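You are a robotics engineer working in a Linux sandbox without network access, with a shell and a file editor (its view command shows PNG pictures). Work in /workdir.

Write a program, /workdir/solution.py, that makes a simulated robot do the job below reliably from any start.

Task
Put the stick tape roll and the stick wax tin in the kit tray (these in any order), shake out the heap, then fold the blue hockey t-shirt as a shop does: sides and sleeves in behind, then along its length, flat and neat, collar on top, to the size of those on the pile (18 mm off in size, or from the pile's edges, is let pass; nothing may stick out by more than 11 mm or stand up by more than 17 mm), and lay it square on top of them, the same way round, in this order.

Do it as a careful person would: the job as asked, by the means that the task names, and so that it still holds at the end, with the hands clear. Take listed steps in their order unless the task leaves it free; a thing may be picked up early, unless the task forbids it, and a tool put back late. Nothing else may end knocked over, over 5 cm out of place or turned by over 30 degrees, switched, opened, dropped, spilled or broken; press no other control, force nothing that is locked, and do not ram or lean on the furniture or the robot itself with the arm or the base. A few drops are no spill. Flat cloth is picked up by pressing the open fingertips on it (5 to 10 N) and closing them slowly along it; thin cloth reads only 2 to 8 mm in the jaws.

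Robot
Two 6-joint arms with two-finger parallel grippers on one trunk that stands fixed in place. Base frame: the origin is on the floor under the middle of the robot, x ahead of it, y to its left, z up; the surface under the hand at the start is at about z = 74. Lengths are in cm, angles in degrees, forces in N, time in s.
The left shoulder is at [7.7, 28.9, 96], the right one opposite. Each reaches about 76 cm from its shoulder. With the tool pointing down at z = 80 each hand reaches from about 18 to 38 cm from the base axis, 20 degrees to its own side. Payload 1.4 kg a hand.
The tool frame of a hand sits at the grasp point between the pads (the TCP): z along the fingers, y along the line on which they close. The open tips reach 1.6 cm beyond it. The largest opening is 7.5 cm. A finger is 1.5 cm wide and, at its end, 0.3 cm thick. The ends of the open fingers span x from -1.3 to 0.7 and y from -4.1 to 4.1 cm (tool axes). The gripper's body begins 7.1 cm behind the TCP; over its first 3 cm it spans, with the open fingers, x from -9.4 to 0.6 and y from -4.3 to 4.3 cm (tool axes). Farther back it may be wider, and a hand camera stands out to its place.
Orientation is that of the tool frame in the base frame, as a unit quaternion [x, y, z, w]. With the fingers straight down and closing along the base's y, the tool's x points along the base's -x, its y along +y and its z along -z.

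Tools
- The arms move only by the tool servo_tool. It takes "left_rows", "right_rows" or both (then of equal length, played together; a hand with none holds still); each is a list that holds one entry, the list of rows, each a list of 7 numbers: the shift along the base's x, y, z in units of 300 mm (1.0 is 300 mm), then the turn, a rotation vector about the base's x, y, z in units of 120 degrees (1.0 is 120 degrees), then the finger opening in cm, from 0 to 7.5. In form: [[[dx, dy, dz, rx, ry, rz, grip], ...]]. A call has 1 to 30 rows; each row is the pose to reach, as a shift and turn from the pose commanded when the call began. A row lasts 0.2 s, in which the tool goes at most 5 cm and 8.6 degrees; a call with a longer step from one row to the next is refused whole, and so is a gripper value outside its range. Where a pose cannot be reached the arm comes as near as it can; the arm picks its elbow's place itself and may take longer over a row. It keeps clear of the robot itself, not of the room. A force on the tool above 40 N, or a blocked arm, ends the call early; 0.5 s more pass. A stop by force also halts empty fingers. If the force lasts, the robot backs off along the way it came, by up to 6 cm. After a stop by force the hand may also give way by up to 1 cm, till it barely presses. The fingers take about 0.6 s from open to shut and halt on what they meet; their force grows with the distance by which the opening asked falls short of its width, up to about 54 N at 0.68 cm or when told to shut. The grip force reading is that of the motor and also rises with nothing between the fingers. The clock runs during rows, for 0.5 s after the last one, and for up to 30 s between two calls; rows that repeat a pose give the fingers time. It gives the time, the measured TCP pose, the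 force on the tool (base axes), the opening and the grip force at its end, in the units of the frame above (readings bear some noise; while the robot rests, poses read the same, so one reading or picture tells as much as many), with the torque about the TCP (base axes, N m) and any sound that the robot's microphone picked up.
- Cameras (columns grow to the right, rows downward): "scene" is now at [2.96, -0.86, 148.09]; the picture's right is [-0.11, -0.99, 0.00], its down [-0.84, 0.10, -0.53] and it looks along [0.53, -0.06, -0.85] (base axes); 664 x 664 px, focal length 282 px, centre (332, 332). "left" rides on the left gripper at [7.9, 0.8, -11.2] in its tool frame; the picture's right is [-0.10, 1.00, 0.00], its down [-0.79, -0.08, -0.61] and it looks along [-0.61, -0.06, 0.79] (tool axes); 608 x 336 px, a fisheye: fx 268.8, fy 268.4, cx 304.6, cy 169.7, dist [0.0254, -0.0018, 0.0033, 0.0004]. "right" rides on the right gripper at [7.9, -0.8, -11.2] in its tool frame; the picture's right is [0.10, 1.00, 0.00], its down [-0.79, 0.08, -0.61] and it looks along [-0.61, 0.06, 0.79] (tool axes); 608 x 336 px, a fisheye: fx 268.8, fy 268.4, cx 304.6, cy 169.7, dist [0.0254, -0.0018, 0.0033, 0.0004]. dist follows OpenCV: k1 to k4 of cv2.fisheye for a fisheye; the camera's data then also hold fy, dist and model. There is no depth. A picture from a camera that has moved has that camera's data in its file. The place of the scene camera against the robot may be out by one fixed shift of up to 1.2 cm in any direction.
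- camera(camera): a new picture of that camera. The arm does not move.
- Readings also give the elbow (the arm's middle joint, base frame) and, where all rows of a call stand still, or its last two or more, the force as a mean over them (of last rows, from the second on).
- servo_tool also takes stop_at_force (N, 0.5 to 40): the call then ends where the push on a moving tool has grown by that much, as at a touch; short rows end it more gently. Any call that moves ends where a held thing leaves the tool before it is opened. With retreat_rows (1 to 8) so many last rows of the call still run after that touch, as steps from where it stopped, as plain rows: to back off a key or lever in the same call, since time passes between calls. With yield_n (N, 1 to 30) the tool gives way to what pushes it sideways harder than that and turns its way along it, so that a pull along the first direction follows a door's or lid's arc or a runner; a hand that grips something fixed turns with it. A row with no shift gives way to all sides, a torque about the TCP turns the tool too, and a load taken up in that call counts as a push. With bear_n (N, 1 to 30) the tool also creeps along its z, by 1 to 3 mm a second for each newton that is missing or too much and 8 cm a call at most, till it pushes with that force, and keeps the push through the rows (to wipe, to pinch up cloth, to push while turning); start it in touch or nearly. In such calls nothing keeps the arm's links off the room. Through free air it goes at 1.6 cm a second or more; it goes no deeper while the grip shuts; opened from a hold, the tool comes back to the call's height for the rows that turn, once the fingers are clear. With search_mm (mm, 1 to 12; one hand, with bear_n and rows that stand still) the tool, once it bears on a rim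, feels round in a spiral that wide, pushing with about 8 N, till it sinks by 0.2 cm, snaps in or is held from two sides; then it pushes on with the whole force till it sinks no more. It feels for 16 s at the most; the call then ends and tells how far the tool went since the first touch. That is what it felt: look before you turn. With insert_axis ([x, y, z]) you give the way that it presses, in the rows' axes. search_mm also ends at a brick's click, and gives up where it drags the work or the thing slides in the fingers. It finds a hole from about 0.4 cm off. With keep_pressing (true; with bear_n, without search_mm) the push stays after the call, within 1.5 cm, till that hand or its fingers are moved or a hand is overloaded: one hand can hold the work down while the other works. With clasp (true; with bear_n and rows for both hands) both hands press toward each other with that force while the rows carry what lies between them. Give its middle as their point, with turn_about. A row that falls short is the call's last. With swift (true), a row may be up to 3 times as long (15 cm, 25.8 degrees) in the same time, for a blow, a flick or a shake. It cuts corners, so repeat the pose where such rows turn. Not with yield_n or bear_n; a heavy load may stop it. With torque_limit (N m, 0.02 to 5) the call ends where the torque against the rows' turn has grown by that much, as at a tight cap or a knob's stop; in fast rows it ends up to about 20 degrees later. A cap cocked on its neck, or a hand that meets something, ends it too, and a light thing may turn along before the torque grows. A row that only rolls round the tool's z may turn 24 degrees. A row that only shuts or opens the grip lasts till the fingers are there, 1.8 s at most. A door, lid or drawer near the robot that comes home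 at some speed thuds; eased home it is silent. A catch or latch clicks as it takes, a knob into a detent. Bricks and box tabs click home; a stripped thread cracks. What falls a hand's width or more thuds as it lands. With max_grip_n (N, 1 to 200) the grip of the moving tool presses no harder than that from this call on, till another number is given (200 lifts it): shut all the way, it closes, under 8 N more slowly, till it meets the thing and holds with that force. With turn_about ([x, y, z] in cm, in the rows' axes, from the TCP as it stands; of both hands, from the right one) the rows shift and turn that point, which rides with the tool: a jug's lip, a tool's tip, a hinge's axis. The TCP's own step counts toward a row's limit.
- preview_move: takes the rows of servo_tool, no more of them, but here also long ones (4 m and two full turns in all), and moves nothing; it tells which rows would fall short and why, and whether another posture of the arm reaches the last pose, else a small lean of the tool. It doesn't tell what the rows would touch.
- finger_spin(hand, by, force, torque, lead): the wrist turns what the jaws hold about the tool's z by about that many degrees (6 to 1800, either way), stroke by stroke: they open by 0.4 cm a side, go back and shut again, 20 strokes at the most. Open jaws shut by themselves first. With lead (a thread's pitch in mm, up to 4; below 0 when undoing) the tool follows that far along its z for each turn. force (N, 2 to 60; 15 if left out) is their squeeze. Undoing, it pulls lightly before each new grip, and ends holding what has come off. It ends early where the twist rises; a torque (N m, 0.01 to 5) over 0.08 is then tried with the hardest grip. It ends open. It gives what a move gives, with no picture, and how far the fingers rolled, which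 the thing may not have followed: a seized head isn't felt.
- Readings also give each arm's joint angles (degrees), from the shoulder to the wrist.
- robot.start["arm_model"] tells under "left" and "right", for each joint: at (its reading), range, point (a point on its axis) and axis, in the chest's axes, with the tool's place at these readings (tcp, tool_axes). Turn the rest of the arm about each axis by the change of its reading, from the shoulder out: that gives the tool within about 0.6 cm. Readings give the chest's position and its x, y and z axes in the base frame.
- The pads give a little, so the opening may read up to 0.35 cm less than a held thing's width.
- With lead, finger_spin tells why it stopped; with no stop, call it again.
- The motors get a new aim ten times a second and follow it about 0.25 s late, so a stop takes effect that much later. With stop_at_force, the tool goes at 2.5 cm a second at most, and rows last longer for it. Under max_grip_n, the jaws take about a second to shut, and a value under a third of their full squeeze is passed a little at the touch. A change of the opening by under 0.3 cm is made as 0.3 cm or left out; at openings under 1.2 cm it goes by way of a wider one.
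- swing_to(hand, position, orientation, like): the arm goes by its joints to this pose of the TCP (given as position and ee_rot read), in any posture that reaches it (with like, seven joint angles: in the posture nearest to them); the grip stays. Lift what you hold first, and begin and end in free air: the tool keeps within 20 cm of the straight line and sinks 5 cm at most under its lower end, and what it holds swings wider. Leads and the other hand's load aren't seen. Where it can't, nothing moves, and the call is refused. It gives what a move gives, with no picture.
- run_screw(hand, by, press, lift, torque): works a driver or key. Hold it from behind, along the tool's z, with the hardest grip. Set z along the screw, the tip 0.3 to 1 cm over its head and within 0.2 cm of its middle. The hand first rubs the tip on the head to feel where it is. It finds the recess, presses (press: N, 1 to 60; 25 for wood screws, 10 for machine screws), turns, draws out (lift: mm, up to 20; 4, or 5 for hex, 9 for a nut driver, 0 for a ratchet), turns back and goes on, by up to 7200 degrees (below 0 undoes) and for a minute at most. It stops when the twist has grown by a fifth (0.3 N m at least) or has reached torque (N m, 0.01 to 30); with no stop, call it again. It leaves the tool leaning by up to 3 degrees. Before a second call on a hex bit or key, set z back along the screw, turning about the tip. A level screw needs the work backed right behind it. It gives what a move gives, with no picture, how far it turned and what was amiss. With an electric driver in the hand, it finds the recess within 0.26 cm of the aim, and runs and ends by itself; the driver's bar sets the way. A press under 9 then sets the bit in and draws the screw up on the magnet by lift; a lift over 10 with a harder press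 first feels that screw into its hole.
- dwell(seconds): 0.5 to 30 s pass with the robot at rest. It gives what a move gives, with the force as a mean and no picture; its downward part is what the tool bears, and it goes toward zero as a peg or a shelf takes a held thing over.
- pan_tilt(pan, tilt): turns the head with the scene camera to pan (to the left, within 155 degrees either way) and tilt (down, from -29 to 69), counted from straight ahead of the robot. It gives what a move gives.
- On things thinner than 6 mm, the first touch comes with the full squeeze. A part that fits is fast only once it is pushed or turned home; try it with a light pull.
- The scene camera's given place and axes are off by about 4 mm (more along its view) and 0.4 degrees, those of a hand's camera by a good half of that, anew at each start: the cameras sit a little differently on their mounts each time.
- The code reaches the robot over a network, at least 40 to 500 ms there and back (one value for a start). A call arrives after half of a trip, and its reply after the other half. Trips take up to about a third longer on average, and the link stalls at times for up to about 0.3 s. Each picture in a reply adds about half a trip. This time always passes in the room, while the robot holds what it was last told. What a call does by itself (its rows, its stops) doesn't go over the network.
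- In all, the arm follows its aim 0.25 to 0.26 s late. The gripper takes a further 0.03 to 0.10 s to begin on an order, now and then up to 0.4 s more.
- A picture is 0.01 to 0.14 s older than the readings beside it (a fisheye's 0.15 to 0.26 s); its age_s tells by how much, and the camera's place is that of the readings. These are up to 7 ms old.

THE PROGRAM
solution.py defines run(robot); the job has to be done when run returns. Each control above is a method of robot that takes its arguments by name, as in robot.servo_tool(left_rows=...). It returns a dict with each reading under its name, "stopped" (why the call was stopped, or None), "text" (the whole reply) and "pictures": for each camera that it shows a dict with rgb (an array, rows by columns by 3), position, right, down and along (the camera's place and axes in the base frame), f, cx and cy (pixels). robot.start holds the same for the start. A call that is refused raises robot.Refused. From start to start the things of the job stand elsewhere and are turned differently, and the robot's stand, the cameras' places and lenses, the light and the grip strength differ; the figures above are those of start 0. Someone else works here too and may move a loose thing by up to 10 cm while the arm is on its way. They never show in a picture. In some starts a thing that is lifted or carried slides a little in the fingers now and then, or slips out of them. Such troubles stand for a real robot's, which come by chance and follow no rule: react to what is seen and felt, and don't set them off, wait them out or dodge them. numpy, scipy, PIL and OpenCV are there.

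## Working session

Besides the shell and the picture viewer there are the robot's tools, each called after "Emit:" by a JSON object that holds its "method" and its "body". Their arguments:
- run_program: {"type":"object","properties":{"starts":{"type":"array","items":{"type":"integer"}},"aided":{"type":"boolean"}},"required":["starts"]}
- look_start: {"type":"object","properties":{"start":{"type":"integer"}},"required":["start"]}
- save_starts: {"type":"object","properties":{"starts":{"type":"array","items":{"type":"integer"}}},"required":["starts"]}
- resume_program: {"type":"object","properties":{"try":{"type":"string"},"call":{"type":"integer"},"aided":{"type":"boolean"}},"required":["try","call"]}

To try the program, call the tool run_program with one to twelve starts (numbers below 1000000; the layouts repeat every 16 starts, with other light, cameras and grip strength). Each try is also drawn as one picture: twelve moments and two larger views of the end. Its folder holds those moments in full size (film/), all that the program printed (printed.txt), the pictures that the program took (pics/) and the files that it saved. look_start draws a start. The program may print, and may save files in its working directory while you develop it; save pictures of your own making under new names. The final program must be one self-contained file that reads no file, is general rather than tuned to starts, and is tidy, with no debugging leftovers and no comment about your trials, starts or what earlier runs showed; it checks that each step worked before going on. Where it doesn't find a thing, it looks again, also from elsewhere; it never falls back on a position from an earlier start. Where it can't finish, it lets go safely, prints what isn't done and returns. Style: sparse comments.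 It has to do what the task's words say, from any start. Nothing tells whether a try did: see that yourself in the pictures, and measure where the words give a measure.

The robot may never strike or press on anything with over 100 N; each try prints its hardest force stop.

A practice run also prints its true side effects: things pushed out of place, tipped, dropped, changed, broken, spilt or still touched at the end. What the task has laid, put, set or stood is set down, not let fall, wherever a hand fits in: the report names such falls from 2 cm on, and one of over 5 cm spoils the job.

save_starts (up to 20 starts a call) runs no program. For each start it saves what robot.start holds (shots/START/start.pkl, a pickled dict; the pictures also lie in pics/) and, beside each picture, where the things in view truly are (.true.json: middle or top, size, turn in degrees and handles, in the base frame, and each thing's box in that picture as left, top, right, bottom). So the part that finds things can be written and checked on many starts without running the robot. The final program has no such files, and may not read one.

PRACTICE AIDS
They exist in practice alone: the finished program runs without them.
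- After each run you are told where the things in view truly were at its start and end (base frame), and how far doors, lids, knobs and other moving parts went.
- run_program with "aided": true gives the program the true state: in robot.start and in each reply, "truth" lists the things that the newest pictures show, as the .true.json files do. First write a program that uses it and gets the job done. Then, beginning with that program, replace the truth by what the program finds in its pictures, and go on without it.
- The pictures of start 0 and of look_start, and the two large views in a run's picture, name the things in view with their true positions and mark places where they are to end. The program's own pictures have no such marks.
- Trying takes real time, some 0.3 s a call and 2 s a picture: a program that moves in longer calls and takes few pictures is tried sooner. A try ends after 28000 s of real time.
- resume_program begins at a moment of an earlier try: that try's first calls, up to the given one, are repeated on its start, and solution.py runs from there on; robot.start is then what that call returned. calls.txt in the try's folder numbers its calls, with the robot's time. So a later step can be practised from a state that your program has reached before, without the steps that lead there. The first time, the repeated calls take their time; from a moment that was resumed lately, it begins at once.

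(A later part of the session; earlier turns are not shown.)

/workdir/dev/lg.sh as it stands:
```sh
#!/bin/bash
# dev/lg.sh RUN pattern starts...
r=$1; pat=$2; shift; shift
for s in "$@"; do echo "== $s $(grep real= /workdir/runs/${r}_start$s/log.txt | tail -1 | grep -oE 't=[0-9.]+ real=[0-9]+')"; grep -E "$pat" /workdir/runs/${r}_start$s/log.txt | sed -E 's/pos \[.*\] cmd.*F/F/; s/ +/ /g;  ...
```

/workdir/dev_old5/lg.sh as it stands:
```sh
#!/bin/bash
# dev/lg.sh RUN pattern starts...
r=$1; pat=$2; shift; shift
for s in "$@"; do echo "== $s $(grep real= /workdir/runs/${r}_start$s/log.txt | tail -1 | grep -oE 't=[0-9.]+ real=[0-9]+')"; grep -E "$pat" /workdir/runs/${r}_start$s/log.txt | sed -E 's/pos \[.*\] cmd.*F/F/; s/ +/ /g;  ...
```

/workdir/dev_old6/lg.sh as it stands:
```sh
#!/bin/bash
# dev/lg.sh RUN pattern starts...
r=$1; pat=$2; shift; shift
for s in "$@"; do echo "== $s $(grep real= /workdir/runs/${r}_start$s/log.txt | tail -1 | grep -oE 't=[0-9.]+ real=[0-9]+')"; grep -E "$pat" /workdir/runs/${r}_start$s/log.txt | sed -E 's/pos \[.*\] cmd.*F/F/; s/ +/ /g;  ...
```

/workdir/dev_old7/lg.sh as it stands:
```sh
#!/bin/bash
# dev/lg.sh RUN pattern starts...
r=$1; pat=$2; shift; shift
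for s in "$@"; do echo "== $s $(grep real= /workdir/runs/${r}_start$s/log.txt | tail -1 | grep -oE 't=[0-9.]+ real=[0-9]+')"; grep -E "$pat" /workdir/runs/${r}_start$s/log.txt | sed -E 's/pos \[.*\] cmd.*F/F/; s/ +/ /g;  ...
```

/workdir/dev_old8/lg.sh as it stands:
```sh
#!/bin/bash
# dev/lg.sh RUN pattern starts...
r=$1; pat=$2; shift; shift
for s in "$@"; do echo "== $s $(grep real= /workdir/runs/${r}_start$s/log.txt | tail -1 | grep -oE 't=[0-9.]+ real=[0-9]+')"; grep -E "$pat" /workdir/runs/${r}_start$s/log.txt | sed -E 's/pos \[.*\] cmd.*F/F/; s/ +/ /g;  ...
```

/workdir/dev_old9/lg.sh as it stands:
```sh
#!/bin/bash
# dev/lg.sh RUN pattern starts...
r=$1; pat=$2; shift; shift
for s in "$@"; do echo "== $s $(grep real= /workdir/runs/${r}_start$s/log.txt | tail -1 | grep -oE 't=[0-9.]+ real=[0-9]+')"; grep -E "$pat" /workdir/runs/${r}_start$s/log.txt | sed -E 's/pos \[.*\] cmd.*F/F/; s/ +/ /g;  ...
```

Emit:
{"method": "run_program", "body": {"starts": [23,47,35,57,52,60,49,66,48,53,54,62], "aided": true}}

```text
start 23: the program ran to its end; ended at 296 s after 186 calls; force stops 0; side effects: none; picture: runs/029_start23/film.png
truly, at the start (base frame, cm): stick tape roll middle [38.3, 30.4, 75.2], turned -95.0 degrees; tray top [56.7, 25.1, 74.4], turned -120.0 degrees; stick wax tin middle [33.4, 20.3, 75.2], turned -127.0 degrees; blue hockey t-shirt middle [51.5, -13.7, 74.2], its own corners (two of the hem, then the upper outer ends) [[24.7, -30.6, 74.2], [26.5, 5.8, 74.2], [65.5, 13.1, 74.3], [62.8, -41.7, 74.3]], the middle of its top edge [73.9, -14.8, 74.2], 100% lying open; kit tray middle [56.7, 25.1, 75.7], turned -120.0 degrees
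truly, at the end (base frame, cm): stick tape roll middle [59.5, 24.1, 75.6], turned -103.0 degrees; tray top [56.7, 25.1, 74.4], turned -120.0 degrees; stick wax tin middle [53.4, 27.1, 75.6], turned -108.0 degrees; blue hockey t-shirt middle [55.3, -59.6, 79.2], its own corners (two of the hem, then the upper outer ends) [[70.1, -59.3, 80.2], [65.2, -64.7, 79.1], [60.5, -57.4, 80.2], [55.1, -59.6, 78.6]], the middle of its top edge [63.8, -64.5, 79.2], 29% lying open; folded red t-shirt middle [58.1, -62.1, 77.1], turned -109.0 degrees; folded grey t-shirt middle [57.9, -61.7, 75.0], turned -111.0 degrees

start 47: the program ran to its end; ended at 356 s after 246 calls; force stops 0; side effects: none; picture: runs/029_start47/film.png
truly, at the start (base frame, cm): stick tape roll middle [26.6, -3.1, 75.2], turned -73.0 degrees; tray top [44.8, 10.5, 74.4], turned -86.0 degrees; stick wax tin middle [40.5, -6.0, 75.2], turned -55.0 degrees; blue hockey t-shirt middle [45.6, -33.6, 74.2], its own corners (two of the hem, then the upper outer ends) [[19.0, -50.8, 74.2], [20.3, -14.4, 74.3], [59.3, -6.6, 74.3], [57.3, -61.4, 74.3]], the middle of its top edge [68.0, -34.4, 74.2], 100% lying open; kit tray middle [44.8, 10.5, 75.7], turned -86.0 degrees
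truly, at the end (base frame, cm): stick tape roll middle [49.2, 11.1, 75.6], turned -38.0 degrees; tray top [45.3, 10.8, 74.4], turned -82.0 degrees; stick wax tin middle [42.4, 10.2, 75.6], turned -39.0 degrees; blue hockey t-shirt middle [37.2, -82.7, 79.3], its own corners (two of the hem, then the upper outer ends) [[49.9, -77.0, 79.0], [49.8, -86.7, 79.5], [40.0, -82.3, 79.3], [34.6, -82.9, 79.8]], the middle of its top edge [46.8, -79.7, 80.3], 30% lying open; folded red t-shirt middle [37.9, -81.4, 77.1], turned -78.0 degrees; folded grey t-shirt middle [38.0, -80.2, 75.0], turned -80.0 degrees

start 35: the program ran to its end; ended at 446 s after 305 calls; force stops 0; side effects: none; picture: runs/029_start35/film.png
truly, at the start (base frame, cm): stick tape roll middle [32.9, 15.5, 75.2], turned 45.0 degrees; tray top [59.5, 16.4, 74.4], turned -57.0 degrees; stick wax tin middle [42.6, 18.5, 75.2], turned -119.0 degrees; blue hockey t-shirt middle [54.3, -22.3, 74.2], its own corners (two of the hem, then the upper outer ends) [[28.0, -40.1, 74.2], [28.7, -3.6, 74.3], [67.5, 4.9, 74.3], [66.5, -50.0, 74.3]], the middle of its top edge [76.7, -22.7, 74.2], 100% lying open; kit tray middle [59.5, 16.4, 75.7], turned -57.0 degrees
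truly, at the end (base frame, cm): stick tape roll middle [62.7, 20.5, 75.6], turned 63.0 degrees; tray top [60.5, 18.5, 74.4], turned -56.0 degrees; stick wax tin middle [57.3, 17.0, 75.6], turned -120.0 degrees; blue hockey t-shirt middle [45.3, -67.1, 79.3], its own corners (two of the hem, then the upper outer ends) [[56.0, -54.2, 77.8], [53.6, -70.1, 79.3], [51.3, -64.7, 79.6], [47.9, -67.4, 78.9]], the middle of its top edge [56.1, -68.8, 78.7], 28% lying open; folded red t-shirt middle [50.2, -67.1, 77.1], turned -85.0 degrees; folded grey t-shirt middle [50.3, -66.5, 75.0], turned -88.0 degrees
Trying again: the cloth has slipped from the fingers
Not done: the t-shirt lies about 4 cm off the edges of the pile.

start 57: the program ran to its end; ended at 304 s after 204 calls; force stops 0; side effects: none; picture: runs/029_start57/film.png
truly, at the start (base frame, cm): stick tape roll middle [30.9, 19.3, 75.2], turned -74.0 degrees; tray top [59.4, 25.3, 74.4], turned -113.0 degrees; stick wax tin middle [38.6, 11.0, 75.2], turned -91.0 degrees; blue hockey t-shirt middle [51.8, -17.5, 74.2], its own corners (two of the hem, then the upper outer ends) [[24.6, -33.9, 74.2], [27.1, 2.5, 74.3], [66.3, 9.0, 74.3], [62.6, -45.7, 74.3]], the middle of its top edge [74.1, -19.0, 74.2], 100% lying open; kit tray middle [59.4, 25.3, 75.7], turned -113.0 degrees
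truly, at the end (base frame, cm): stick tape roll middle [62.1, 24.3, 75.6], turned -54.0 degrees; tray top [59.4, 25.3, 74.4], turned -113.0 degrees; stick wax tin middle [55.7, 27.5, 75.6], turned -64.0 degrees; blue hockey t-shirt middle [50.7, -63.3, 79.3], its own corners (two of the hem, then the upper outer ends) [[61.7, -59.9, 79.7], [61.3, -64.7, 79.5], [56.0, -57.2, 79.7], [54.4, -67.4, 79.0]], the middle of its top edge [62.1, -65.5, 79.7], 26% lying open; folded red t-shirt middle [53.3, -64.3, 77.1], turned -91.0 degrees; folded grey t-shirt middle [53.0, -64.1, 75.0], turned -94.0 degrees

start 52: the program ran to its end; ended at 626 s after 404 calls; force stops 0; side effects: hk wax on the floor; picture: runs/029_start52/film.png
truly, at the start (base frame, cm): stick tape roll middle [44.8, 32.4, 75.2], turned -88.0 degrees; tray top [53.6, 17.0, 74.4], turned -104.0 degrees; stick wax tin middle [27.9, 17.0, 75.2], turned -88.0 degrees; blue hockey t-shirt middle [52.2, -19.3, 74.2], its own corners (two of the hem, then the upper outer ends) [[25.7, -36.9, 74.2], [26.7, -0.4, 74.3], [65.6, 7.8, 74.3], [64.1, -47.1, 74.3]], the middle of its top edge [74.6, -19.9, 74.2], 100% lying open; kit tray middle [53.6, 17.0, 75.7], turned -104.0 degrees
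truly, at the end (base frame, cm): stick tape roll middle [44.8, 32.4, 75.2], turned -88.0 degrees; tray top [64.5, 37.1, 74.4], turned -87.0 degrees; blue hockey t-shirt middle [50.7, -0.1, 74.6], its own corners (two of the hem, then the upper outer ends) [[31.6, -16.1, 74.4], [25.4, 11.8, 74.2], [56.5, 25.6, 75.0], [64.3, -25.8, 74.5]], the middle of its top edge [69.5, 1.8, 74.2], 86% lying open; folded red t-shirt middle [43.6, -63.6, 77.1], turned -73.0 degrees; folded grey t-shirt middle [43.5, -62.7, 75.0], turned -76.0 degrees
Trying again: the tape roll is not where it was
Trying again: a finger came down on the wax tin
Trying again: the tape roll is not where it was
Trying again: a finger came down on the wax tin
Trying again: the tape roll is not where it was
Trying again: a finger came down on the wax tin
Trying again: the tape roll is not where it was
Trying again: a finger came down on the wax tin
Trying again: the tape roll is not where it was
Not done: the tape roll is not seen in the tray.
Not done: the wax tin is not seen in the tray.
Not done: the t-shirt does not lie folded on the pile.

start 60: the program ran to its end; ended at 563 s after 314 calls; force stops 0; side effects: none; picture: runs/029_start60/film.png
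truly, at the start (base frame, cm): stick tape roll middle [33.7, 25.4, 75.2], turned -117.0 degrees; tray top [48.9, 12.5, 74.4], turned -86.0 degrees; stick wax tin middle [34.7, 11.7, 75.2], turned -77.0 degrees; blue hockey t-shirt middle [52.2, -17.6, 74.2], its own corners (two of the hem, then the upper outer ends) [[25.5, -34.7, 74.2], [27.0, 1.7, 74.3], [66.0, 9.3, 74.3], [63.8, -45.5, 74.3]], the middle of its top edge [74.6, -18.5, 74.2], 100% lying open; kit tray middle [48.9, 12.5, 75.7], turned -86.0 degrees
truly, at the end (base frame, cm): stick tape roll middle [57.7, 35.1, 75.6], turned -141.0 degrees; tray top [61.9, 35.2, 74.4], turned -90.0 degrees; stick wax tin middle [64.2, 35.2, 75.6], turned -69.0 degrees; blue hockey t-shirt middle [39.5, 7.4, 75.6], its own corners (two of the hem, then the upper outer ends) [[36.5, 38.1, 75.3], [36.4, 10.7, 74.1], [33.0, -15.9, 74.8], [39.5, 8.4, 74.1]], the middle of its top edge [37.6, -6.7, 74.1], 31% lying open; folded red t-shirt middle [48.1, -62.2, 77.1], turned -66.0 degrees; folded grey t-shirt middle [47.8, -61.9, 75.0], turned -68.0 degrees; kit tray middle [61.9, 35.2, 75.7], turned -90.0 degrees
Trying again: the tape roll is not where it was
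Not done: the tape roll is not seen in the tray.
Not done: the wax tin is not seen in the tray.
Not done: the t-shirt does not lie folded on the pile.

start 49: the program ran to its end; ended at 463 s after 273 calls; force stops 0; side effects: none; picture: runs/029_start49/film.png
truly, at the start (base frame, cm): stick tape roll middle [41.0, 16.4, 75.2], turned -103.0 degrees; tray top [61.0, 10.6, 74.4], turned -61.0 degrees; stick wax tin middle [39.8, 4.1, 75.2], turned -100.0 degrees; blue hockey t-shirt middle [52.4, -29.2, 74.2], its own corners (two of the hem, then the upper outer ends) [[26.3, -47.3, 74.2], [26.5, -10.8, 74.3], [65.2, -1.9, 74.3], [64.9, -56.7, 74.3]], the middle of its top edge [74.8, -29.4, 74.2], 100% lying open; kit tray middle [61.0, 10.6, 75.7], turned -61.0 degrees
truly, at the end (base frame, cm): stick tape roll middle [66.1, 36.7, 75.6], turned -129.0 degrees; tray top [63.4, 36.7, 74.4], turned -92.0 degrees; stick wax tin middle [59.1, 37.0, 75.6], turned -125.0 degrees; blue hockey t-shirt middle [51.0, -1.3, 74.9], its own corners (two of the hem, then the upper outer ends) [[27.5, -13.5, 75.2], [34.7, 16.7, 75.1], [56.2, 20.7, 75.1], [64.4, -21.0, 74.6]], the middle of its top edge [62.6, 4.3, 74.2], 64% lying open; folded red t-shirt middle [45.4, -72.9, 77.1], turned -63.0 degrees; folded grey t-shirt middle [45.1, -72.6, 75.0], turned -66.0 degrees
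Trying again: the wax tin is not where it was
Trying again: the cloth is out of reach
Trying again: the cloth is out of reach
Trying again: the cloth is out of reach
Not done: the tape roll is not seen in the tray.
Not done: the wax tin is not seen in the tray.
Not done: the t-shirt does not lie folded on the pile.

start 66: the program ran to its end; ended at 601 s after 310 calls; force stops 0; side effects: none; picture: runs/029_start66/film.png
truly, at the start (base frame, cm): stick tape roll middle [30.1, 26.8, 75.2], turned -71.0 degrees; tray top [46.3, 19.0, 74.4], turned -109.0 degrees; stick wax tin middle [28.3, 17.9, 75.2], turned 87.0 degrees; blue hockey t-shirt middle [48.8, -18.3, 74.2], its own corners (two of the hem, then the upper outer ends) [[22.8, -36.6, 74.2], [22.8, -0.1, 74.2], [61.4, 9.1, 74.3], [61.5, -45.7, 74.3]], the middle of its top edge [71.2, -18.3, 74.2], 100% lying open; kit tray middle [46.3, 19.0, 75.7], turned -109.0 degrees
truly, at the end (base frame, cm): stick tape roll middle [63.2, 36.6, 75.6], turned -59.0 degrees; tray top [60.7, 35.9, 74.4], turned -89.0 degrees; stick wax tin middle [56.3, 35.9, 75.6], turned 119.0 degrees; blue hockey t-shirt middle [47.7, 4.5, 74.3], its own corners (two of the hem, then the upper outer ends) [[23.3, -11.8, 75.5], [24.0, 21.4, 74.4], [61.7, 28.0, 74.8], [58.5, -23.0, 74.5]], the middle of its top edge [69.0, 3.4, 74.2], 96% lying open; folded red t-shirt middle [44.4, -66.2, 77.1], turned -73.0 degrees; folded grey t-shirt middle [44.3, -65.3, 75.0], turned -75.0 degrees; kit tray middle [60.7, 35.9, 75.7], turned -89.0 degrees
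Not done: the tape roll is not seen in the tray.
Not done: the wax tin is not seen in the tray.
Not done: the t-shirt does not lie folded on the pile.

start 48: the program ran to its end; ended at 559 s after 285 calls; force stops 0; side effects: none; picture: runs/029_start48/film.png
truly, at the start (base frame, cm): stick tape roll middle [41.2, 23.4, 75.2], turned -72.0 degrees; tray top [59.9, 3.8, 74.4], turned -76.0 degrees; stick wax tin middle [41.3, -0.2, 75.2], turned 177.0 degrees; blue hockey t-shirt middle [45.1, -17.3, 77.2], its own corners (two of the hem, then the upper outer ends) [[42.8, -23.3, 74.1], [45.5, -16.2, 74.1], [55.3, -11.0, 74.1], [50.6, -23.6, 74.1]], the middle of its top edge [56.7, -14.8, 74.3], 18% lying open; kit tray middle [59.9, 3.8, 75.7], turned -76.0 degrees
truly, at the end (base frame, cm): stick tape roll middle [59.2, 35.8, 75.6], turned -56.0 degrees; tray top [62.8, 36.3, 74.4], turned -85.0 degrees; stick wax tin middle [66.5, 35.8, 75.6], turned -136.0 degrees; blue hockey t-shirt middle [54.5, 0.6, 74.5], its own corners (two of the hem, then the upper outer ends) [[33.3, -17.2, 74.8], [29.2, 13.1, 74.3], [60.0, 25.3, 75.9], [63.4, -20.5, 75.8]], the middle of its top edge [73.7, 2.5, 74.2], 85% lying open; folded red t-shirt middle [48.9, -53.5, 77.1], turned -95.0 degrees; folded grey t-shirt middle [48.6, -53.6, 75.0], turned -97.0 degrees
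Not done: the tape roll is not seen in the tray.
Not done: the wax tin is not seen in the tray.
Not done: the t-shirt does not lie folded on the pile.

start 53: the program ran to its end; ended at 485 s after 313 calls; force stops 0; side effects: hk tee on the floor; picture: runs/029_start53/film.png
truly, at the start (base frame, cm): stick tape roll middle [50.2, 4.6, 75.2], turned -80.0 degrees; tray top [68.7, 3.3, 74.4], turned -120.0 degrees; stick wax tin middle [43.4, -5.6, 75.2], turned -56.0 degrees; blue hockey t-shirt middle [45.8, -26.0, 77.0], its own corners (two of the hem, then the upper outer ends) [[38.2, -23.5, 74.2], [44.6, -28.8, 74.5], [44.1, -34.5, 74.1], [40.8, -16.8, 74.1]], the middle of its top edge [55.5, -29.0, 74.9], 18% lying open
truly, at the end (base frame, cm): stick tape roll middle [72.0, 34.2, 75.6], turned -40.0 degrees; tray top [69.6, 33.7, 74.4], turned -88.0 degrees; stick wax tin middle [65.8, 31.3, 75.6], turned -9.0 degrees; blue hockey t-shirt middle [24.3, -17.6, 2.1], its own corners (two of the hem, then the upper outer ends) [[22.7, -14.1, 0.2], [27.3, 9.4, 0.8], [11.8, -12.8, 4.7], [33.3, -34.9, 0.4]], the middle of its top edge [17.6, -33.2, 0.2], 44% lying open; folded red t-shirt middle [56.8, -70.2, 77.1], turned -91.0 degrees; folded grey t-shirt middle [56.5, -70.0, 75.0], turned -94.0 degrees
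Trying again: the tray is not where it was
Trying again: the tray is not where it was
Trying again: the tray is not where it was
Trying again: the tray is not where it was
Trying again: the cloth is out of reach
Trying again: a finger came down on the tray
Trying again: a finger came down on the tray
Trying again: a finger came down on the tray
Trying again: a finger came down on the tray
Not done: the tray is not back in its place.
Not done: the t-shirt does not lie folded on the pile.

start 54: the program ran to its end; ended at 552 s after 247 calls; force stops 0; side effects: none; picture: runs/029_start54/film.png
truly, at the start (base frame, cm): stick tape roll middle [49.2, 11.0, 75.2], turned -88.0 degrees; tray top [64.3, 14.0, 74.4], turned -81.0 degrees; stick wax tin middle [37.7, -5.5, 75.2], turned -18.0 degrees; blue hockey t-shirt middle [46.7, -19.1, 77.2], its own corners (two of the hem, then the upper outer ends) [[44.2, -13.2, 74.1], [47.1, -20.2, 74.1], [43.6, -30.7, 74.1], [38.3, -18.3, 74.1]], the middle of its top edge [39.9, -28.9, 74.3], 18% lying open
truly, at the end (base frame, cm): stick tape roll middle [57.6, 34.5, 75.6], turned -63.0 degrees; tray top [62.3, 34.1, 74.4], turned -89.0 degrees; stick wax tin middle [63.9, 32.4, 75.6], turned 35.0 degrees; blue hockey t-shirt middle [39.9, 11.1, 75.5], its own corners (two of the hem, then the upper outer ends) [[37.4, -14.0, 75.5], [37.9, 3.2, 74.1], [38.7, 35.5, 75.0], [36.5, 4.5, 74.1]], the middle of its top edge [41.2, 24.6, 74.1], 37% lying open; folded red t-shirt middle [53.0, -64.3, 77.1], turned -85.0 degrees; folded grey t-shirt middle [53.0, -63.7, 75.0], turned -88.0 degrees
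Not done: the tape roll is not seen in the tray.
Not done: the wax tin is not seen in the tray.
Not done: the t-shirt does not lie folded on the pile.

start 62: the program ran to its end; ended at 542 s after 277 calls; force stops 0; side effects: none; picture: runs/029_start62/film.png
truly, at the start (base frame, cm): stick tape roll middle [34.3, 3.5, 75.2], turned 145.0 degrees; tray top [61.2, 6.8, 74.4], turned -105.0 degrees; stick wax tin middle [36.8, -12.4, 75.2], turned -6.0 degrees; blue hockey t-shirt middle [46.3, -25.4, 77.0], its own corners (two of the hem, then the upper outer ends) [[46.0, -17.4, 74.2], [43.2, -25.2, 74.5], [37.7, -26.7, 74.1], [53.2, -17.5, 74.1]], the middle of its top edge [46.8, -35.5, 74.9], 18% lying open; kit tray middle [61.2, 6.8, 75.7], turned -105.0 degrees
truly, at the end (base frame, cm): stick tape roll middle [58.2, 35.2, 75.6], turned -166.0 degrees; tray top [61.2, 33.8, 74.4], turned -91.0 degrees; stick wax tin middle [65.6, 35.9, 75.6], turned 51.0 degrees; blue hockey t-shirt middle [54.2, -0.1, 74.7], its own corners (two of the hem, then the upper outer ends) [[34.0, -18.6, 75.1], [28.3, 12.9, 74.2], [63.6, 14.5, 76.3], [69.7, -18.5, 75.6]], the middle of its top edge [71.1, 7.9, 74.2], 78% lying open; folded red t-shirt middle [48.1, -75.8, 77.1], turned -92.0 degrees; folded grey t-shirt middle [47.8, -75.7, 75.0], turned -95.0 degrees
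Trying again: the cloth has slipped from the fingers
Trying again: the cloth is out of reach
Not done: the tape roll is not seen in the tray.
Not done: the wax tin is not seen in the tray.
Not done: the t-shirt does not lie folded on the pile.
```

```bash
cd /workdir; W=150 dev/lg.sh 029 'MARK|TROUBLE|LAID|SWEPT|BODY|END|Error|File|TIME' 52 60 49 66 48 53 54 62
```

```text
== 52 t=612.2 real=4880
TROUBLE the tape roll is not where it was
TROUBLE a finger came down on the wax tin
TROUBLE the tape roll is not where it was
TROUBLE a finger came down on the wax tin
TROUBLE the tape roll is not where it was
TROUBLE a finger came down on the wax tin
TROUBLE the tape roll is not where it was
TROUBLE a finger came down on the wax tin
TROUBLE the tape roll is not where it was
MARK lay_again 99
MARK lay_again 115
MARK spread 141
LAID (42, 0, True) [23.6 -2.4] -2.0 [3.3 6.2] collar 3.62
LAID (0, 0, True) [21.6 -2. ] -2.0 [2.4 5.6] collar 2.54
LAID (0, 35, False) [21.6 -1.9] -2.0 [1.9 7.3] collar 2.04
SWEPT left [array([37.6, 18.3]), array([ 44.2, -19.6])]
BODY [20.6 -1.7] -2.0 1.31 sleeves [ 8.6 12.2] hem 30.4 collar 4.27
MARK tug_hem 215
BODY [19.1 -2.8] -1.25 0.76 sleeves [ 6.3 10.4] hem 33.65 collar 4.63
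MARK tug_sleeves 236
BODY [18.8 -2.7] 0.0 0.82 sleeves [ 7.5 11.4] hem 32.8 collar 4.12
MARK fold_first_side 257
MARK shake_out 285
MARK spread 330
LAID (42, 0, True) [23.6 -4.4] 8.0 [2.2 8.1] collar 3.36
SWEPT left [array([40.4, 17. ]), array([ 42.7, -16.9])]
TIME UP
== 60 t=527.5 real=4802
TROUBLE the tape roll is not where it was
MARK lay_again 60
MARK lay_again 76
MARK spread 113
LAID (42, 0, True) [21.8 -1.8] 0.0 [4.9 1.2] collar 1.5
LAID (0, 0, True) [21.4 -1.4] 0.0 [5.8 4.1] collar 1.12
LAID (0, 35, False) [22.4 -1.5] 2.0 [4.9 1.2] collar 2.44
SWEPT right [array([40.4, 18.6]), array([ 46.3, -12.8])]
BODY [17.3 -2.6] -0.25 1.08 sleeves [-5.1 5.2] hem 20.2 collar 12.38
MARK lay_again 188
TIME UP
== 49 t=447.3 real=4699
TROUBLE the wax tin is not where it was
MARK lay_again 60
MARK lay_again 76
TROUBLE the cloth is out of reach 
MARK lay_again 78
TROUBLE the cloth is out of reach 
MARK lay_again 80
TROUBLE the cloth is out of reach 
MARK shake_out 82
MARK spread 181
LAID (0, 0, True) [22.1 0.2] 0.25 [1.6 5.6] collar 1.74
LAID (0, 35, False) [21.1 0.7] 0.25 [-0.9 1.3] collar 1.49
LAID (-25, 0, False) [21.7 0.2] 2.25 [-1.9 1.2] collar 0.95
LAID (42, 0, True) [21.7 1.7] 2.25 [1.1 7. ] collar 1.46
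SWEPT left [array([48.1, 12.1]), array([ 44.7, -16.3])]
TIME UP
== 66 t=586.6 real=4729
MARK lay_again 52
MARK lay_again 68
MARK spread 97
LAID (-25, 0, False) [24.1 -4.2] 2.0 [6.1 3.3] collar 1.73
LAID (42, 0, True) [23.5 -1.7] 0.0 [5.9 4.1] collar 2.38
LAID (0, 0, True) [23.6 -4. ] 1.5 [3.5 5. ] collar 1.85
SWEPT left [array([41.6, 16.2]), array([ 42.4, -18.7])]
BODY [26.2 -3.9] 4.75 1.6 sleeves [ 8.1 10.6] hem 34.45 collar 3.74
MARK tug_hem 168
BODY [25. -4.6] 4.5 1.34 sleeves [ 8.5 10.2] hem 34.35 collar 4.15
MARK lay_again 188
MARK spread 214
LAID (-25, 0, False) [23.6 -2.6] 0.0 [1.8 3.7] collar 1.88
SWEPT left [array([40.9, 16.3]), array([ 40.6, -19.8])]
BODY [26. -2.2] 1.0 1.08 sleeves [ 7. 10.1] hem 34.65 collar 2.72
MARK tug_sleeves 271
BODY [25.9 -1.5] -1.25 1.02 sleeves [ 9. 10.] hem 34.55 collar 3.0
MARK fold_first_side 292
TIME UP
== 48 t=544.3 real=4736
MARK shake_out 66
MARK spread 139
LAID (42, 0, True) [24.8 -2.1] 4.0 [5.3 4.5] collar 3.5
LAID (0, 0, True) [24.8 -4.1] 4.0 [2.1 4.7] collar 2.84
LAID (0, 35, False) [25.6 -4.9] 4.0 [5.3 6.2] collar 2.78
BODY [26.6 -4.9] 0.5 0.95 sleeves [6.1 5.4] hem 33.85 collar 3.63
MARK tug_sleeves 186
BODY [ 28.7 -11.5] 19.25 1.15 sleeves [1.7 8.7] hem 28.0 collar 2.5
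MARK lay_again 204
MARK spread 227
LAID (42, 0, True) [24.3 -2.7] 6.0 [2.3 5.5] collar 4.46
SWEPT left [array([41.3, 17.2]), array([ 39.5, -16.6])]
TIME UP
== 53 t=396.7 real=3466
TROUBLE the tray is not where it was
TROUBLE the tray is not where it was
TROUBLE the tray is not where it was
TROUBLE the tray is not where it was
MARK shake_out 113
MARK spread 175
LAID (0, 0, True) [23.3 -4.2] -2.0 [ 7.4 -0.1] collar 4.51
LAID (0, 35, False) [23.3 -3.7] -2.25 [ 7.2 -0.2] collar 4.43
LAID (-25, 0, False) [23.5 -3.5] -2.75 [ 4.3 -0.5] collar 5.73
SWEPT right [array([44.2, 14.8]), array([ 39.9, -17.1])]
TROUBLE the cloth is out of reach 
BODY [24.7 -4.2] -1.0 1.11 sleeves [-2.2 -0.1] hem 28.2 collar 6.5
MARK lay_again 227
TROUBLE a finger came down on the tray
TROUBLE a finger came down on the tray
TROUBLE a finger came down on the tray
TROUBLE a finger came down on the tray
== 54 t=520.4 real=4671
MARK shake_out 66
MARK spread 223
TIME UP
== 62 t=533.8 real=4692
MARK shake_out 71
MARK spread 113
TROUBLE the cloth has slipped from the fingers 
MARK spread 141
LAID (0, 35, False) [24.8 -2. ] -4.0 [ 5. -4.9] collar 13.41
LAID (-25, 0, False) [24.8 -2.3] -3.5 [ 5.1 -4.9] collar 13.27
LAID (42, 0, True) [23.8 -3.3] -4.0 [ 6.7 -2.8] collar 13.71
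SWEPT right [array([44.4, 14.7]), array([ 44. , -15.4])]
TROUBLE the cloth is out of reach 
MARK shake_out 194
MARK spread 236
LAID (0, 35, False) [25.7 -1.9] 0.0 [2.8 0.7] collar 2.75
LAID (-25, 0, False) [25.6 -2.4] 2.0 [2.6 4.3] collar 2.45
TIME UP
```

```bash
cd /workdir; W=170 dev/lg.sh 029 'MARK|TROUBLE|END|Error|File|TIME|TOW|TRIM|PACKET|OBLONG|PTS (packet|end)' 23 47 35 57
```

```text
== 23 t=285.4 real=2859
MARK fold_first_side 47
OBLONG [24.7 -1.4] -8.94 42.06 print 0.19 uneven False 
MARK fold_second_side 75
OBLONG [25. 0.4] -0.69 42.36 print 0.12 uneven False 
MARK fold_strip 109
OBLONG [24.7 0.8] -1.1 36.09 print 0.0 uneven False 
MARK fold_strip 116
OBLONG [47.5 -0.8] 180.2 24.25 print 64.56 uneven 0.1 
MARK smooth_collar 142
OBLONG [47.5 -0.8] 180.25 24.25 print 64.12 uneven 0.09 
MARK measure_packet 149
 PTS packet t=244 hR(24.2,-6.4,76.1) hL(25.4,1.0,75.3) sL(32.2,-5.7,75.9) sR(37.6,-0.3,74.4) nk(25.6,-1.1,74.7) top 78.2
PACKET [47.5 -0.8] 180.3 [24.3 21. ] print 62.88 pile [ 57.1 -62.2] -20.82 
TOW 40 guess [ 6.4 24.2] 76.49 seen [ 9.3 19.7] 61.49 cover 0.83
TOW 27 guess [ 9.3 13.2] 56.61 seen [ 9.7 15.5] 47.68 cover 0.8
TOW 19 guess [8.8 6.3] 46.95 seen [11.5 6.8] 36.2 cover 0.71
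TOW 13 guess [8.4 4.6] 27.79 seen [10.5 5.3] 19.86 cover 0.63
TOW 8 guess [6.4 3.4] 8.35 seen [8.1 3.1] 6.35 cover 0.82
TOW 8 guess [5.7 3. ] -1.75 seen [6.2 2.5] 0.0 cover 0.81
TOW 4 guess [1.7 1.8] -11.48 seen [1.4 2. ] -7.42 cover 0.82
TOW 0 guess [ 0. -0.1] -1.0 seen [-0.4 1.1] 0.75 cover 0.82
PACKET AT [ 56.5 -60.5] -21.27 0.92
MARK check_stack 182
 PTS end t=292 hR(70.1,-59.3,80.2) hL(65.2,-64.7,79.1) sL(60.5,-57.4,80.2) sR(55.1,-59.6,78.6) nk(63.8,-64.5,79.2) top 81.6
END [-1.2 1.4] -2.05 error 1.8
== 47 t=346.6 real=3059
MARK fold_first_side 52
OBLONG [ 21.3 -32.1] -0.8 43.95 print 1.62 uneven False 
MARK fold_first_side 68
OBLONG [22.2 -3.4] -9.1 45.44 print 0.12 uneven False 
MARK fold_second_side 104
OBLONG [26.5 -0.2] 6.11 45.91 print 0.44 uneven False 
MARK fold_strip 143
OBLONG [21.7 -0. ] -1.5 36.77 print 0.0 uneven False 
MARK fold_strip 150
OBLONG [43.4 1.3] 179.09 22.93 print 65.44 uneven 0.08 
MARK smooth_collar 176
OBLONG [43.6 1.1] 178.62 23.16 print 65.38 uneven 0.08 
MARK measure_packet 183
 PTS packet t=270 hR(20.9,-1.4,75.0) hL(22.6,7.6,75.4) sL(31.1,1.7,74.5) sR(37.6,0.8,75.6) nk(23.4,-0.2,76.6) top 78.2
PACKET [43.5 1. ] 178.18 [23.1 21.5] print 63.69 pile [ 35.4 -79.3] 10.47 
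TOW 40 guess [21.7 29.3] 46.25 seen [20.1 35.1] 48.94 cover 0.86
TOW 40 guess [20.5 28.7] 53.25 seen [19.8 28.3] 54.19 cover 0.84
TOW 27 guess [17.3 16.9] 36.96 seen [17.4 16.1] 33.83 cover 0.77
TOW 19 guess [13.7 11.5] 22.28 seen [14.9 11.6] 20.9 cover 0.76
TOW 13 guess [10.1 7.4] 11.29 seen [11.5 7.8] 8.29 cover 0.77
TOW 8 guess [6.6 4.5] 2.42 seen [7.5 5.1] 2.23 cover 0.77
TOW 4 guess [3.4 2.3] -0.81 seen [3.7 3.4] 0.63 cover 0.78
TOW 4 guess [2.6 1.1] 7.09 seen [3.1 2.3] 5.71 cover 0.77
TOW 4 guess [1.9 0. ] 10.56 seen [2.3 0.8] 5.12 cover 0.72
TOW 0 guess [ 0.1 -0.2] -1.0 seen [ 1.4 -1.8] 2.12 cover 0.77
TRIM [-0.9 0.7] seen [ 1.5 -1.9] 3.22 cover 0.78
TRIM [-1.6 1.2] seen [ 0.4 -1.3] -3.78 cover 0.73
PACKET AT [ 36.6 -80.4] 10.47 0.85
MARK check_stack 227
 PTS end t=330 hR(49.9,-77.0,79.0) hL(49.8,-86.7,79.5) sL(40.0,-82.3,79.3) sR(34.6,-82.9,79.8) nk(46.8,-79.7,80.3) top 81.8
END [ 0.9 -1.4] -1.59 error 1.7
== 35 t=436.0 real=3497
MARK fold_first_side 52
OBLONG [ 27.9 -21.5] -0.5 46.3 print 3.06 uneven False 
MARK fold_first_side 68
OBLONG [24.8 -7.1] 0.77 46.01 print 1.06 uneven False 
MARK fold_first_side 90
TROUBLE the cloth has slipped from the fingers 
OBLONG [25. 0.3] -3.62 40.06 print 0.44 uneven False 
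MARK tug_sleeves 125
MARK fold_first_side 148
OBLONG [25.2 1.2] -10.04 37.88 print 0.19 uneven False 
MARK fold_second_side 173
OBLONG [25. 3.5] -3.84 38.45 print 0.19 uneven False 
MARK fold_strip 210
OBLONG [25.4 3.6] -3.17 33.78 print 0.0 uneven False 
MARK fold_strip 217
OBLONG [47.3 2. ] 180.42 23.21 print 61.06 uneven 0.07 
MARK smooth_collar 240
OBLONG [47.3 2. ] 180.47 23.2 print 59.69 uneven 0.07 
MARK measure_packet 247
 PTS packet t=370 hR(28.7,-10.9,74.8) hL(29.4,4.6,75.0) sL(31.2,-1.3,74.5) sR(35.4,2.3,74.5) nk(24.9,1.5,75.2) top 78.4
PACKET [47.3 2. ] 180.47 [23.2 22.8] print 58.19 pile [ 48.6 -65.7] 3.55 
TOW 40 guess [15.5 30.2] 65.0 seen [14.3 29.2] 73.44 cover 0.76
TOW 27 guess [14.4 17.1] 47.39 seen [12.9 15. ] 51.26 cover 0.68
TOW 19 guess [11.1 10.3] 34.34 seen [10.3 10. ] 34.84 cover 0.69
TOW 13 guess [8. 6.] 25.17 seen [8.3 7.1] 25.05 cover 0.65
TOW 8 guess [5.1 2.8] 16.79 seen [4.9 4.3] 21.04 cover 0.7
TOW 8 guess [3.7 0.9] 21.88 seen [3.6 1.9] 30.5 cover 0.73
TOW 8 guess [ 2.5 -0.7] 23.33 seen [ 2.1 -0.3] 25.33 cover 0.75
TOW 4 guess [ 0.7 -0.6] 11.74 seen [ 0.5 -1.2] 20.49 cover 0.74
TOW 0 guess [-0.9 0.3] -1.0 seen [-2.1 -1.1] 9.75 cover 0.69
TRIM [-0.6 0.5] seen [-2.7 -0.5] 5.24 cover 0.67
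PACKET AT [ 45.8 -66.3] 9.7 0.63
MARK check_stack 286
 PTS end t=421 hR(56.0,-54.2,77.8) hL(53.6,-70.1,79.3) sL(51.3,-64.7,79.6) sR(47.9,-67.4,78.9) nk(56.1,-68.8,78.7) top 82.4
END [-2.9 -0.4] 4.55 error 3.82
== 57 t=290.4 real=2806
MARK fold_first_side 47
OBLONG [27.2 8.7] -18.35 41.91 print 0.06 uneven False 
MARK fold_second_side 76
OBLONG [26.7 0.7] -7.53 41.36 print 0.06 uneven False 
MARK fold_strip 122
OBLONG [26. 1.1] -7.0 31.61 print 0.0 uneven False 
MARK fold_strip 129
OBLONG [46.5 -3.8] 176.3 22.98 print 62.5 uneven 0.12 
MARK smooth_collar 152
OBLONG [46.4 -3.9] 175.72 23.6 print 62.19 uneven 0.09 
MARK measure_packet 159
 PTS packet t=237 hR(25.2,-6.8,75.7) hL(25.6,-1.9,75.4) sL(29.8,-9.9,75.5) sR(32.8,0.1,74.9) nk(23.5,-1.7,75.1) top 78.0
PACKET [46.4 -3.8] 175.73 [23.6 19.3] print 61.06 pile [ 51.7 -63.3] -3.0 
TOW 40 guess [14.6 25.5] 82.71 seen [18.6 22.4] 73.53 cover 0.87
TOW 40 guess [18. 21.6] 66.06 seen [18.1 21. ] 65.62 cover 0.81
TOW 27 guess [16.2 15.4] 48.51 seen [16. 15.] 40.88 cover 0.78
TOW 19 guess [13. 9.7] 32.87 seen [14.7 10.5] 22.37 cover 0.72
TOW 13 guess [10.1 6.2] 17.33 seen [11.9 6.4] 9.39 cover 0.64
TOW 8 guess [7. 3.9] 3.83 seen [9. 3.5] 1.2 cover 0.7
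TOW 8 guess [6.1 3.3] -5.33 seen [6.4 2.8] -6.7 cover 0.81
TOW 4 guess [1.7 1.8] -11.71 seen [1.2 2.2] -9.4 cover 0.79
TOW 0 guess [ 0. -0.] -1.0 seen [-0.8 1.3] -3.5 cover 0.82
TRIM [ 0.5 -0.9] seen [-0.8 0.6] -0.75 cover 0.81
TRIM [ 0.4 -0.6] seen [-0.8 0.5] 0.5 cover 0.81
PACKET AT [ 50.6 -62.6] -2.03 0.88
MARK check_stack 200
 PTS end t=300 hR(61.7,-59.9,79.7) hL(61.3,-64.7,79.5) sL(56.0,-57.2,79.7) sR(54.4,-67.4,79.0) nk(62.1,-65.5,79.7) top 81.8
END [-1.1 0.7] -0.63 error 1.19
```

```bash
cd /workdir; sed -n 1,45p runs/029_start52/log.txt | cut -c1-220; echo; sed -n 1,60p runs/029_start53/log.txt | cut -c1-220; ls runs/029_start52/pics | grep png | head -20
```

```text
WALL 1798375898.46
edge 24.5 59.75 {'real': 4700, 'relay': 1, 'least': 3, 'ways': [(42, 0, True), (0, 0, True), (0, 35, False), (-25, 0, False), (42, 0, False)], 'smooth': False, 'nohome': 0}
things [55.2 16.8] {} {'tape roll': array([ 48.4, -79.7]), 'wax tin': array([29.2, 16.8])}
tape roll right [ 48.4 -79.7] [ 2.5 -1.6] take [ 0.6 -0.4 -0.7] put [ 0.6  0.5 -0.6]
TROUBLE the tape roll is not where it was
things [55.3 16.8] {} {'tape roll': array([ 48.6, -79.2]), 'wax tin': array([29.2, 16.8])}
wax tin left [29.2 16.8] [3.5 0. ] take [ 0.3 -0.2 -0.9] put [ 0.3 -0.1 -0.9]
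  seen [-1.   0.9] miss [-1.1  0.8 -2.6]
  seen [-1.2  0.8] miss [-0.  -0.  -0.1]
   ! None [('left hand out of reach, approached as far as the arm can', "row 2 (row 2: the arm would meet the robot's body; short by 0.6 cm and 0.0 degrees)")]
TROUBLE a finger came down on the wax tin
things [55.3 16.8] {} {'tape roll': array([ 48.7, -79.2]), 'wax tin': array([29.2, 16.7])}
tape roll right [ 48.7 -79.2] [ 2.5 -1.6] take [ 0.6 -0.4 -0.7] put [ 0.6  0.5 -0.6]
TROUBLE the tape roll is not where it was
things [55.3 16.8] {} {'tape roll': array([ 48.3, -79.8]), 'wax tin': array([29.2, 16.8])}
wax tin left [29.2 16.8] [3.5 0. ] take [ 0.3 -0.2 -0.9] put [ 0.3 -0.1 -0.9]
  seen [-1.1  0.9] miss [ 0.3  0.1 -2.8]
  seen [-1.2  0.8] miss [-0.1 -0.   0.1]
   ! None [('left hand out of reach, approached as far as the arm can', "row 3 (row 3: the arm would meet the robot's body; short by 0.9 cm and 0.0 degrees)")]
TROUBLE a finger came down on the wax tin
things [55.2 16.8] {} {'tape roll': array([ 48.5, -79.6]), 'wax tin': array([29.2, 16.8])}
tape roll right [ 48.5 -79.6] [ 2.5 -1.6] take [ 0.6 -0.4 -0.7] put [ 0.6  0.5 -0.6]
TROUBLE the tape roll is not where it was
things [55.3 16.8] {} {'tape roll': array([ 48.2, -79.1]), 'wax tin': array([29.2, 16.8])}
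wax tin left [29.2 16.8] [3.5 0. ] take [ 0.3 -0.2 -0.9] put [ 0.3 -0.1 -0.9]
  seen [-1.2  0.9] miss [ 0.3  0.2 -2.6]
  seen [-1.2  0.9] miss [0.1 0.1 0. ]
   ! None [('left hand out of reach, approached as far as the arm can', "row 3 (row 3: the arm would meet the robot's body; short by 0.8 cm and 0.0 degrees)")]
TROUBLE a finger came down on the wax tin
things [55.3 16.8] {} {'tape roll': array([ 48.4, -79.2]), 'wax tin': array([29.2, 16.8])}
tape roll right [ 48.4 -79.2] [ 2.5 -1.6] take [ 0.6 -0.4 -0.7] put [ 0.6  0.5 -0.6]
TROUBLE the tape roll is not where it was
things [55.2 16.8] {} {'tape roll': array([ 48.2, -78.8]), 'wax tin': array([29.2, 16.8])}
wax tin left [29.2 16.8] [3.5 0. ] take [ 0.3 -0.2 -0.9] put [ 0.3 -0.1 -0.9]
  seen [-1.2  1. ] miss [ 0.4  0.3 -2.7]
  seen [-1.3  0.8] miss [ 0.  -0.2 -0.1]
   ! None [('left hand out of reach, approached as far as the arm can', "row 3 (row 3: the arm would meet the robot's body; short by 1.0 cm and 0.0 degrees)")]
TROUBLE a finger came down on the wax tin
things [55.3 16.8] {} {'tape roll': array([ 47.6, -78.5]), 'wax tin': array([29.2, 16.8])}
tape roll right [ 47.6 -78.5] [ 2.5 -1.6] take [ 0.7 -0.2 -0.7] put [ 0.6  0.5 -0.6]
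TROUBLE the tape roll is not where it was
  PTS look t=104 hR(25.7,-36.9,74.2) hL(26.7,-0.4,74.3) sL(65.6,7.8,74.3) sR(64.1,-47.1,74.3) nk(74.6,-19.9,74.2) top 74.7
FIT 0 [ 27.6 -18.9] -1.75 0.23
MARK lay_again 99
tray at (array([55.3, 16.8]), np.float64(-13.0)) [{'name': 'tray', 'top': [53.6, 17.0, 74.4], 'size': [12.4, 17.4], 'yaw': -104.0}]

WALL 1798375858.5
edge 27.25 44.75 {'real': 4700, 'relay': 0, 'least': 3, 'ways': [(0, 0, True), (0, 35, False), (-25, 0, False), (42, 0, True), (42, 0, False)], 'smooth': False, 'nohome': 0}
things [67.9  3.5] {} {'tape roll': array([49.5,  4.7]), 'wax tin': array([42.6, -5.3])}
tray at (array([67.9,  3.4]), np.float64(-30.0)) [{'name': 'tray', 'top': [68.7, 3.3, 74.4], 'size': [12.4, 17.4], 'yaw': -120.0}]
TRAY [67.9  3.4] -30.0 to [66.  35.5] 0.0 grip [60.   0.8] -30.0 [60.5 29.3] 0.0 pitch 33 cost 36.47
  seen [ 2.5 -1.2] miss [ 2.7 -1.4 -2.4]
   ! None [('left hand out of reach, approached as far as the arm can', 'row 3 (row 3: the arm is stretched; short by 1.3 cm and 0.0 degrees)')]
TROUBLE the tray is not where it was
tray at (array([67.8,  3.4]), np.float64(-29.0)) [{'name': 'tray', 'top': [68.6, 3.3, 74.4], 'size': [12.4, 17.4], 'yaw': -120.0}]
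TRAY [67.8  3.4] -29.0 to [66.  35.5] 0.0 grip [60.   0.7] -29.0 [60.5 29.3] 0.0 pitch 33 cost 36.14
  seen [ 2.6 -1.1] miss [ 3.  -0.9 -2.9]
   ! None [('left hand out of reach, approached as far as the arm can', 'row 3 (row 3: the arm is stretched; short by 1.2 cm and 0.0 degrees)')]
TROUBLE the tray is not where it was
tray at (array([66.9,  3.8]), np.float64(-30.5)) [{'name': 'tray', 'top': [67.7, 3.7, 74.4], 'size': [12.4, 17.4], 'yaw': -121.0}]
TRAY [66.9  3.8] -30.5 to [66.  35.5] 0.0 grip [59.   1.2] -30.5 [60.5 29.3] 0.0 pitch 30 cost 33.6
  seen [ 2.4 -0.7] miss [ 2.7 -0.6 -2.8]
   ! None [('left hand out of reach, approached as far as the arm can', 'row 3 (row 3: the arm is stretched; short by 1.4 cm and 0.0 degrees)')]
TROUBLE the tray is not where it was
tray at (array([66.6,  4. ]), np.float64(-30.5)) [{'name': 'tray', 'top': [67.4, 3.8, 74.4], 'size': [12.4, 17.4], 'yaw': -122.0}]
TRAY [66.6  4. ] -30.5 to [66.  35.5] 0.0 grip [58.7  1.4] -30.5 [60.5 29.3] 0.0 pitch 30 cost 33.61
  seen [ 2.3 -0.6] miss [ 2.7 -0.5 -2.9]
   ! None [('left hand out of reach, approached as far as the arm can', 'row 3 (row 3: the arm is stretched; short by 0.5 cm and 0.0 degrees)')]
TROUBLE the tray is not where it was
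tray at (array([66.4,  4.1]), np.float64(-30.5)) [{'name': 'tray', 'top': [67.1, 3.9, 74.4], 'size': [12.4, 17.4], 'yaw': -122.0}]
tape roll left [49.5  4.7] [ 0.5 -1.6] take [ 0.6 -0.4 -0.7] put [ 0.7 -0.3 -0.6]
  seen [ 2.3 -1.5] miss [ 2.5 -1.3 -2.7]
  seen [ 2.1 -1.4] miss [0.  0.1 0. ]
gripped  t=69.7 real=108 left tip [52.3  3.2 75.5] cmd [52.4  3.2 75. ] F [-0.6, -0.2, 3.3] w 5.38 gf 32.7 
  tray [66.4  4.1] -30.5 (array([66.6,  4.5]), np.float64(-32.5))
put      t=74.9 real=120 left tip [68.5  0.8 76.5] cmd [68.4  1.2 75.4] F [-0.8, 1.1, 5.1] w 5.38 gf 32.0 
things [66.3  3.8] {'tape roll': array([65.3,  2.5])} {'wax tin': array([42.6, -5.3])}
tray at (array([66.3,  4. ]), np.float64(-31.0)) [{'name': 'tray', 'top': [67.0, 3.7, 74.4], 'size': [12.4, 17.4], 'yaw': -122.0}]
TRAY [66.3  4. ] -31.0 to [66.  35.5] 0.0 grip [58.4  1.5] -31.0 [60.5 29.3] 0.0 pitch 33 cost 36.73
  seen [ 2.1 -0.5] miss [-0.   1.1 -2.9]
  seen [ 2.5 -1.3] miss [ 0.8 -0.9  0.7]
  seen [ 1.8 -1.2] miss [-1.1  0.1 -0.8]
  seen [ 2.4 -1.6] miss [ 1.  -0.5  0.8]
wall     t=99.9 real=167 left tip [61.2 -0.4 76.1] cmd [62.1 -0.7 76.8] F [0.7, -0.6, -2.7] w 0.25 gf 54.9 
slid     t=103.7 real=176 left tip [63.6 26.9 76.5] cmd [64.2 27.2 76.8] F [-1.2, 0.9, -1.1] w 0.27 gf 54.5 
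tray at (array([67. , 33.3]), np.float64(1.0)) [{'name': 'tray', 'top': [67.6, 33.3, 74.4], 'size': [12.4, 17.4], 'yaw': -89.0}]
things [67.  33.3] {'tape roll': array([69.5, 33.8])} {'wax tin': array([42.6, -5.3])}
wax tin left [42.6 -5.3] [-4.  0.] take [ 0.3 -0.3 -0.9] put [ 0.4  0.  -0.9]
  seen [ 1.5 -1.6] miss [-0.7  0.1 -2.9]
  seen [ 1.2 -1.9] miss [-0.3 -0.4  0. ]
  seen [ 1.2 -1.9] miss [ 0.1 -0.   0.1]
gripped  t=123.7 real=215 left tip [44.1 -7.2 75. ] cmd [44.2 -7.2 74.6] F [-2.7, 3.2, 2.8] w 4.75 gf 30.4 
  tray [67.  33.3] 1.0 (array([67.2, 33.7]), np.float64(2.5))
put      t=130.4 real=229 left tip [63.8 31.1 75.5] cmd [64.3 31.2 75.2] F [0.2, 0.3, -0.5] w 4.75 gf 31.9 
things [66.9 33.3] {'tape roll': array([69.4, 33.8]), 'wax tin': array([62.2, 31.1])} {}
  PTS look t=136 hR(38.2,-23.5,74.2) hL(44.6,-28.8,74.5) sL(44.1,-34.5,74.1) sR(40.8,-16.8,74.1) nk(55.5,-29.0,74.9) top 82.8
FIT 0 [ 39.4 -51.6] 78.0 10.25
MARK shake_out 113
  outline right at [ 39.3 -17.3] was [0. 0.] now [ 0.  -0.1] misfit 0.1 pitch 0.0 yaw -33.95
shut     t=149.5 real=435 right tip [ 39.5 -17.4  74.2] cmd [ 39.5 -17.4  74.2] F [-2.0, -0.7, 5.8] w 0.46 gf 54.8 
closed   t=149.5 real=435 right tip [ 39.5 -17.4  74.2] cmd [ 39.5 -17.4  74.2] F [-2.0, -0.7, 5.8] w 0.46 gf 54.8 
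  PTS streak t=162 hR(44.2,-9.3,78.0) hL(38.9,-1.4,74.1) sL(40.2,2.0,74.6) sR(39.8,-32.3,88.4) nk(42.8,-14.6,78.9) top 92.2
  tail left [40.5  2.2] [40.5  2.2 37.2  1.2 45.2 -0.2]
  outline left at [40.2 -0.1] was [ 1.2 -1.9] now [ 1.  -1.8] misfit 0.24 pitch 0.0 yaw -97.58
  outline left at [40.2 -0.1] was [ 1.  -1.8] now [ 1.1 -0.9] misfit 0.22 pitch 0.0 yaw -97.58
touch    t=170.6 real=817 left tip [41.5 -2.  74.8] cmd [41.5 -2.  74.8] F [-1.9, 0.2, 6.2] w 3.43 gf 0.0 
000_left.png
000_right.png
000_scene.png
003_scene.png
005_scene.png
008_scene.png
011_scene.png
012_scene.png
013_scene.png
014_scene.png
017_right.png
020_scene.png
021_scene.png
022_scene.png
023_scene.png
026_left.png
030_left.png
034_scene.png
035_scene.png
036_scene.png
```

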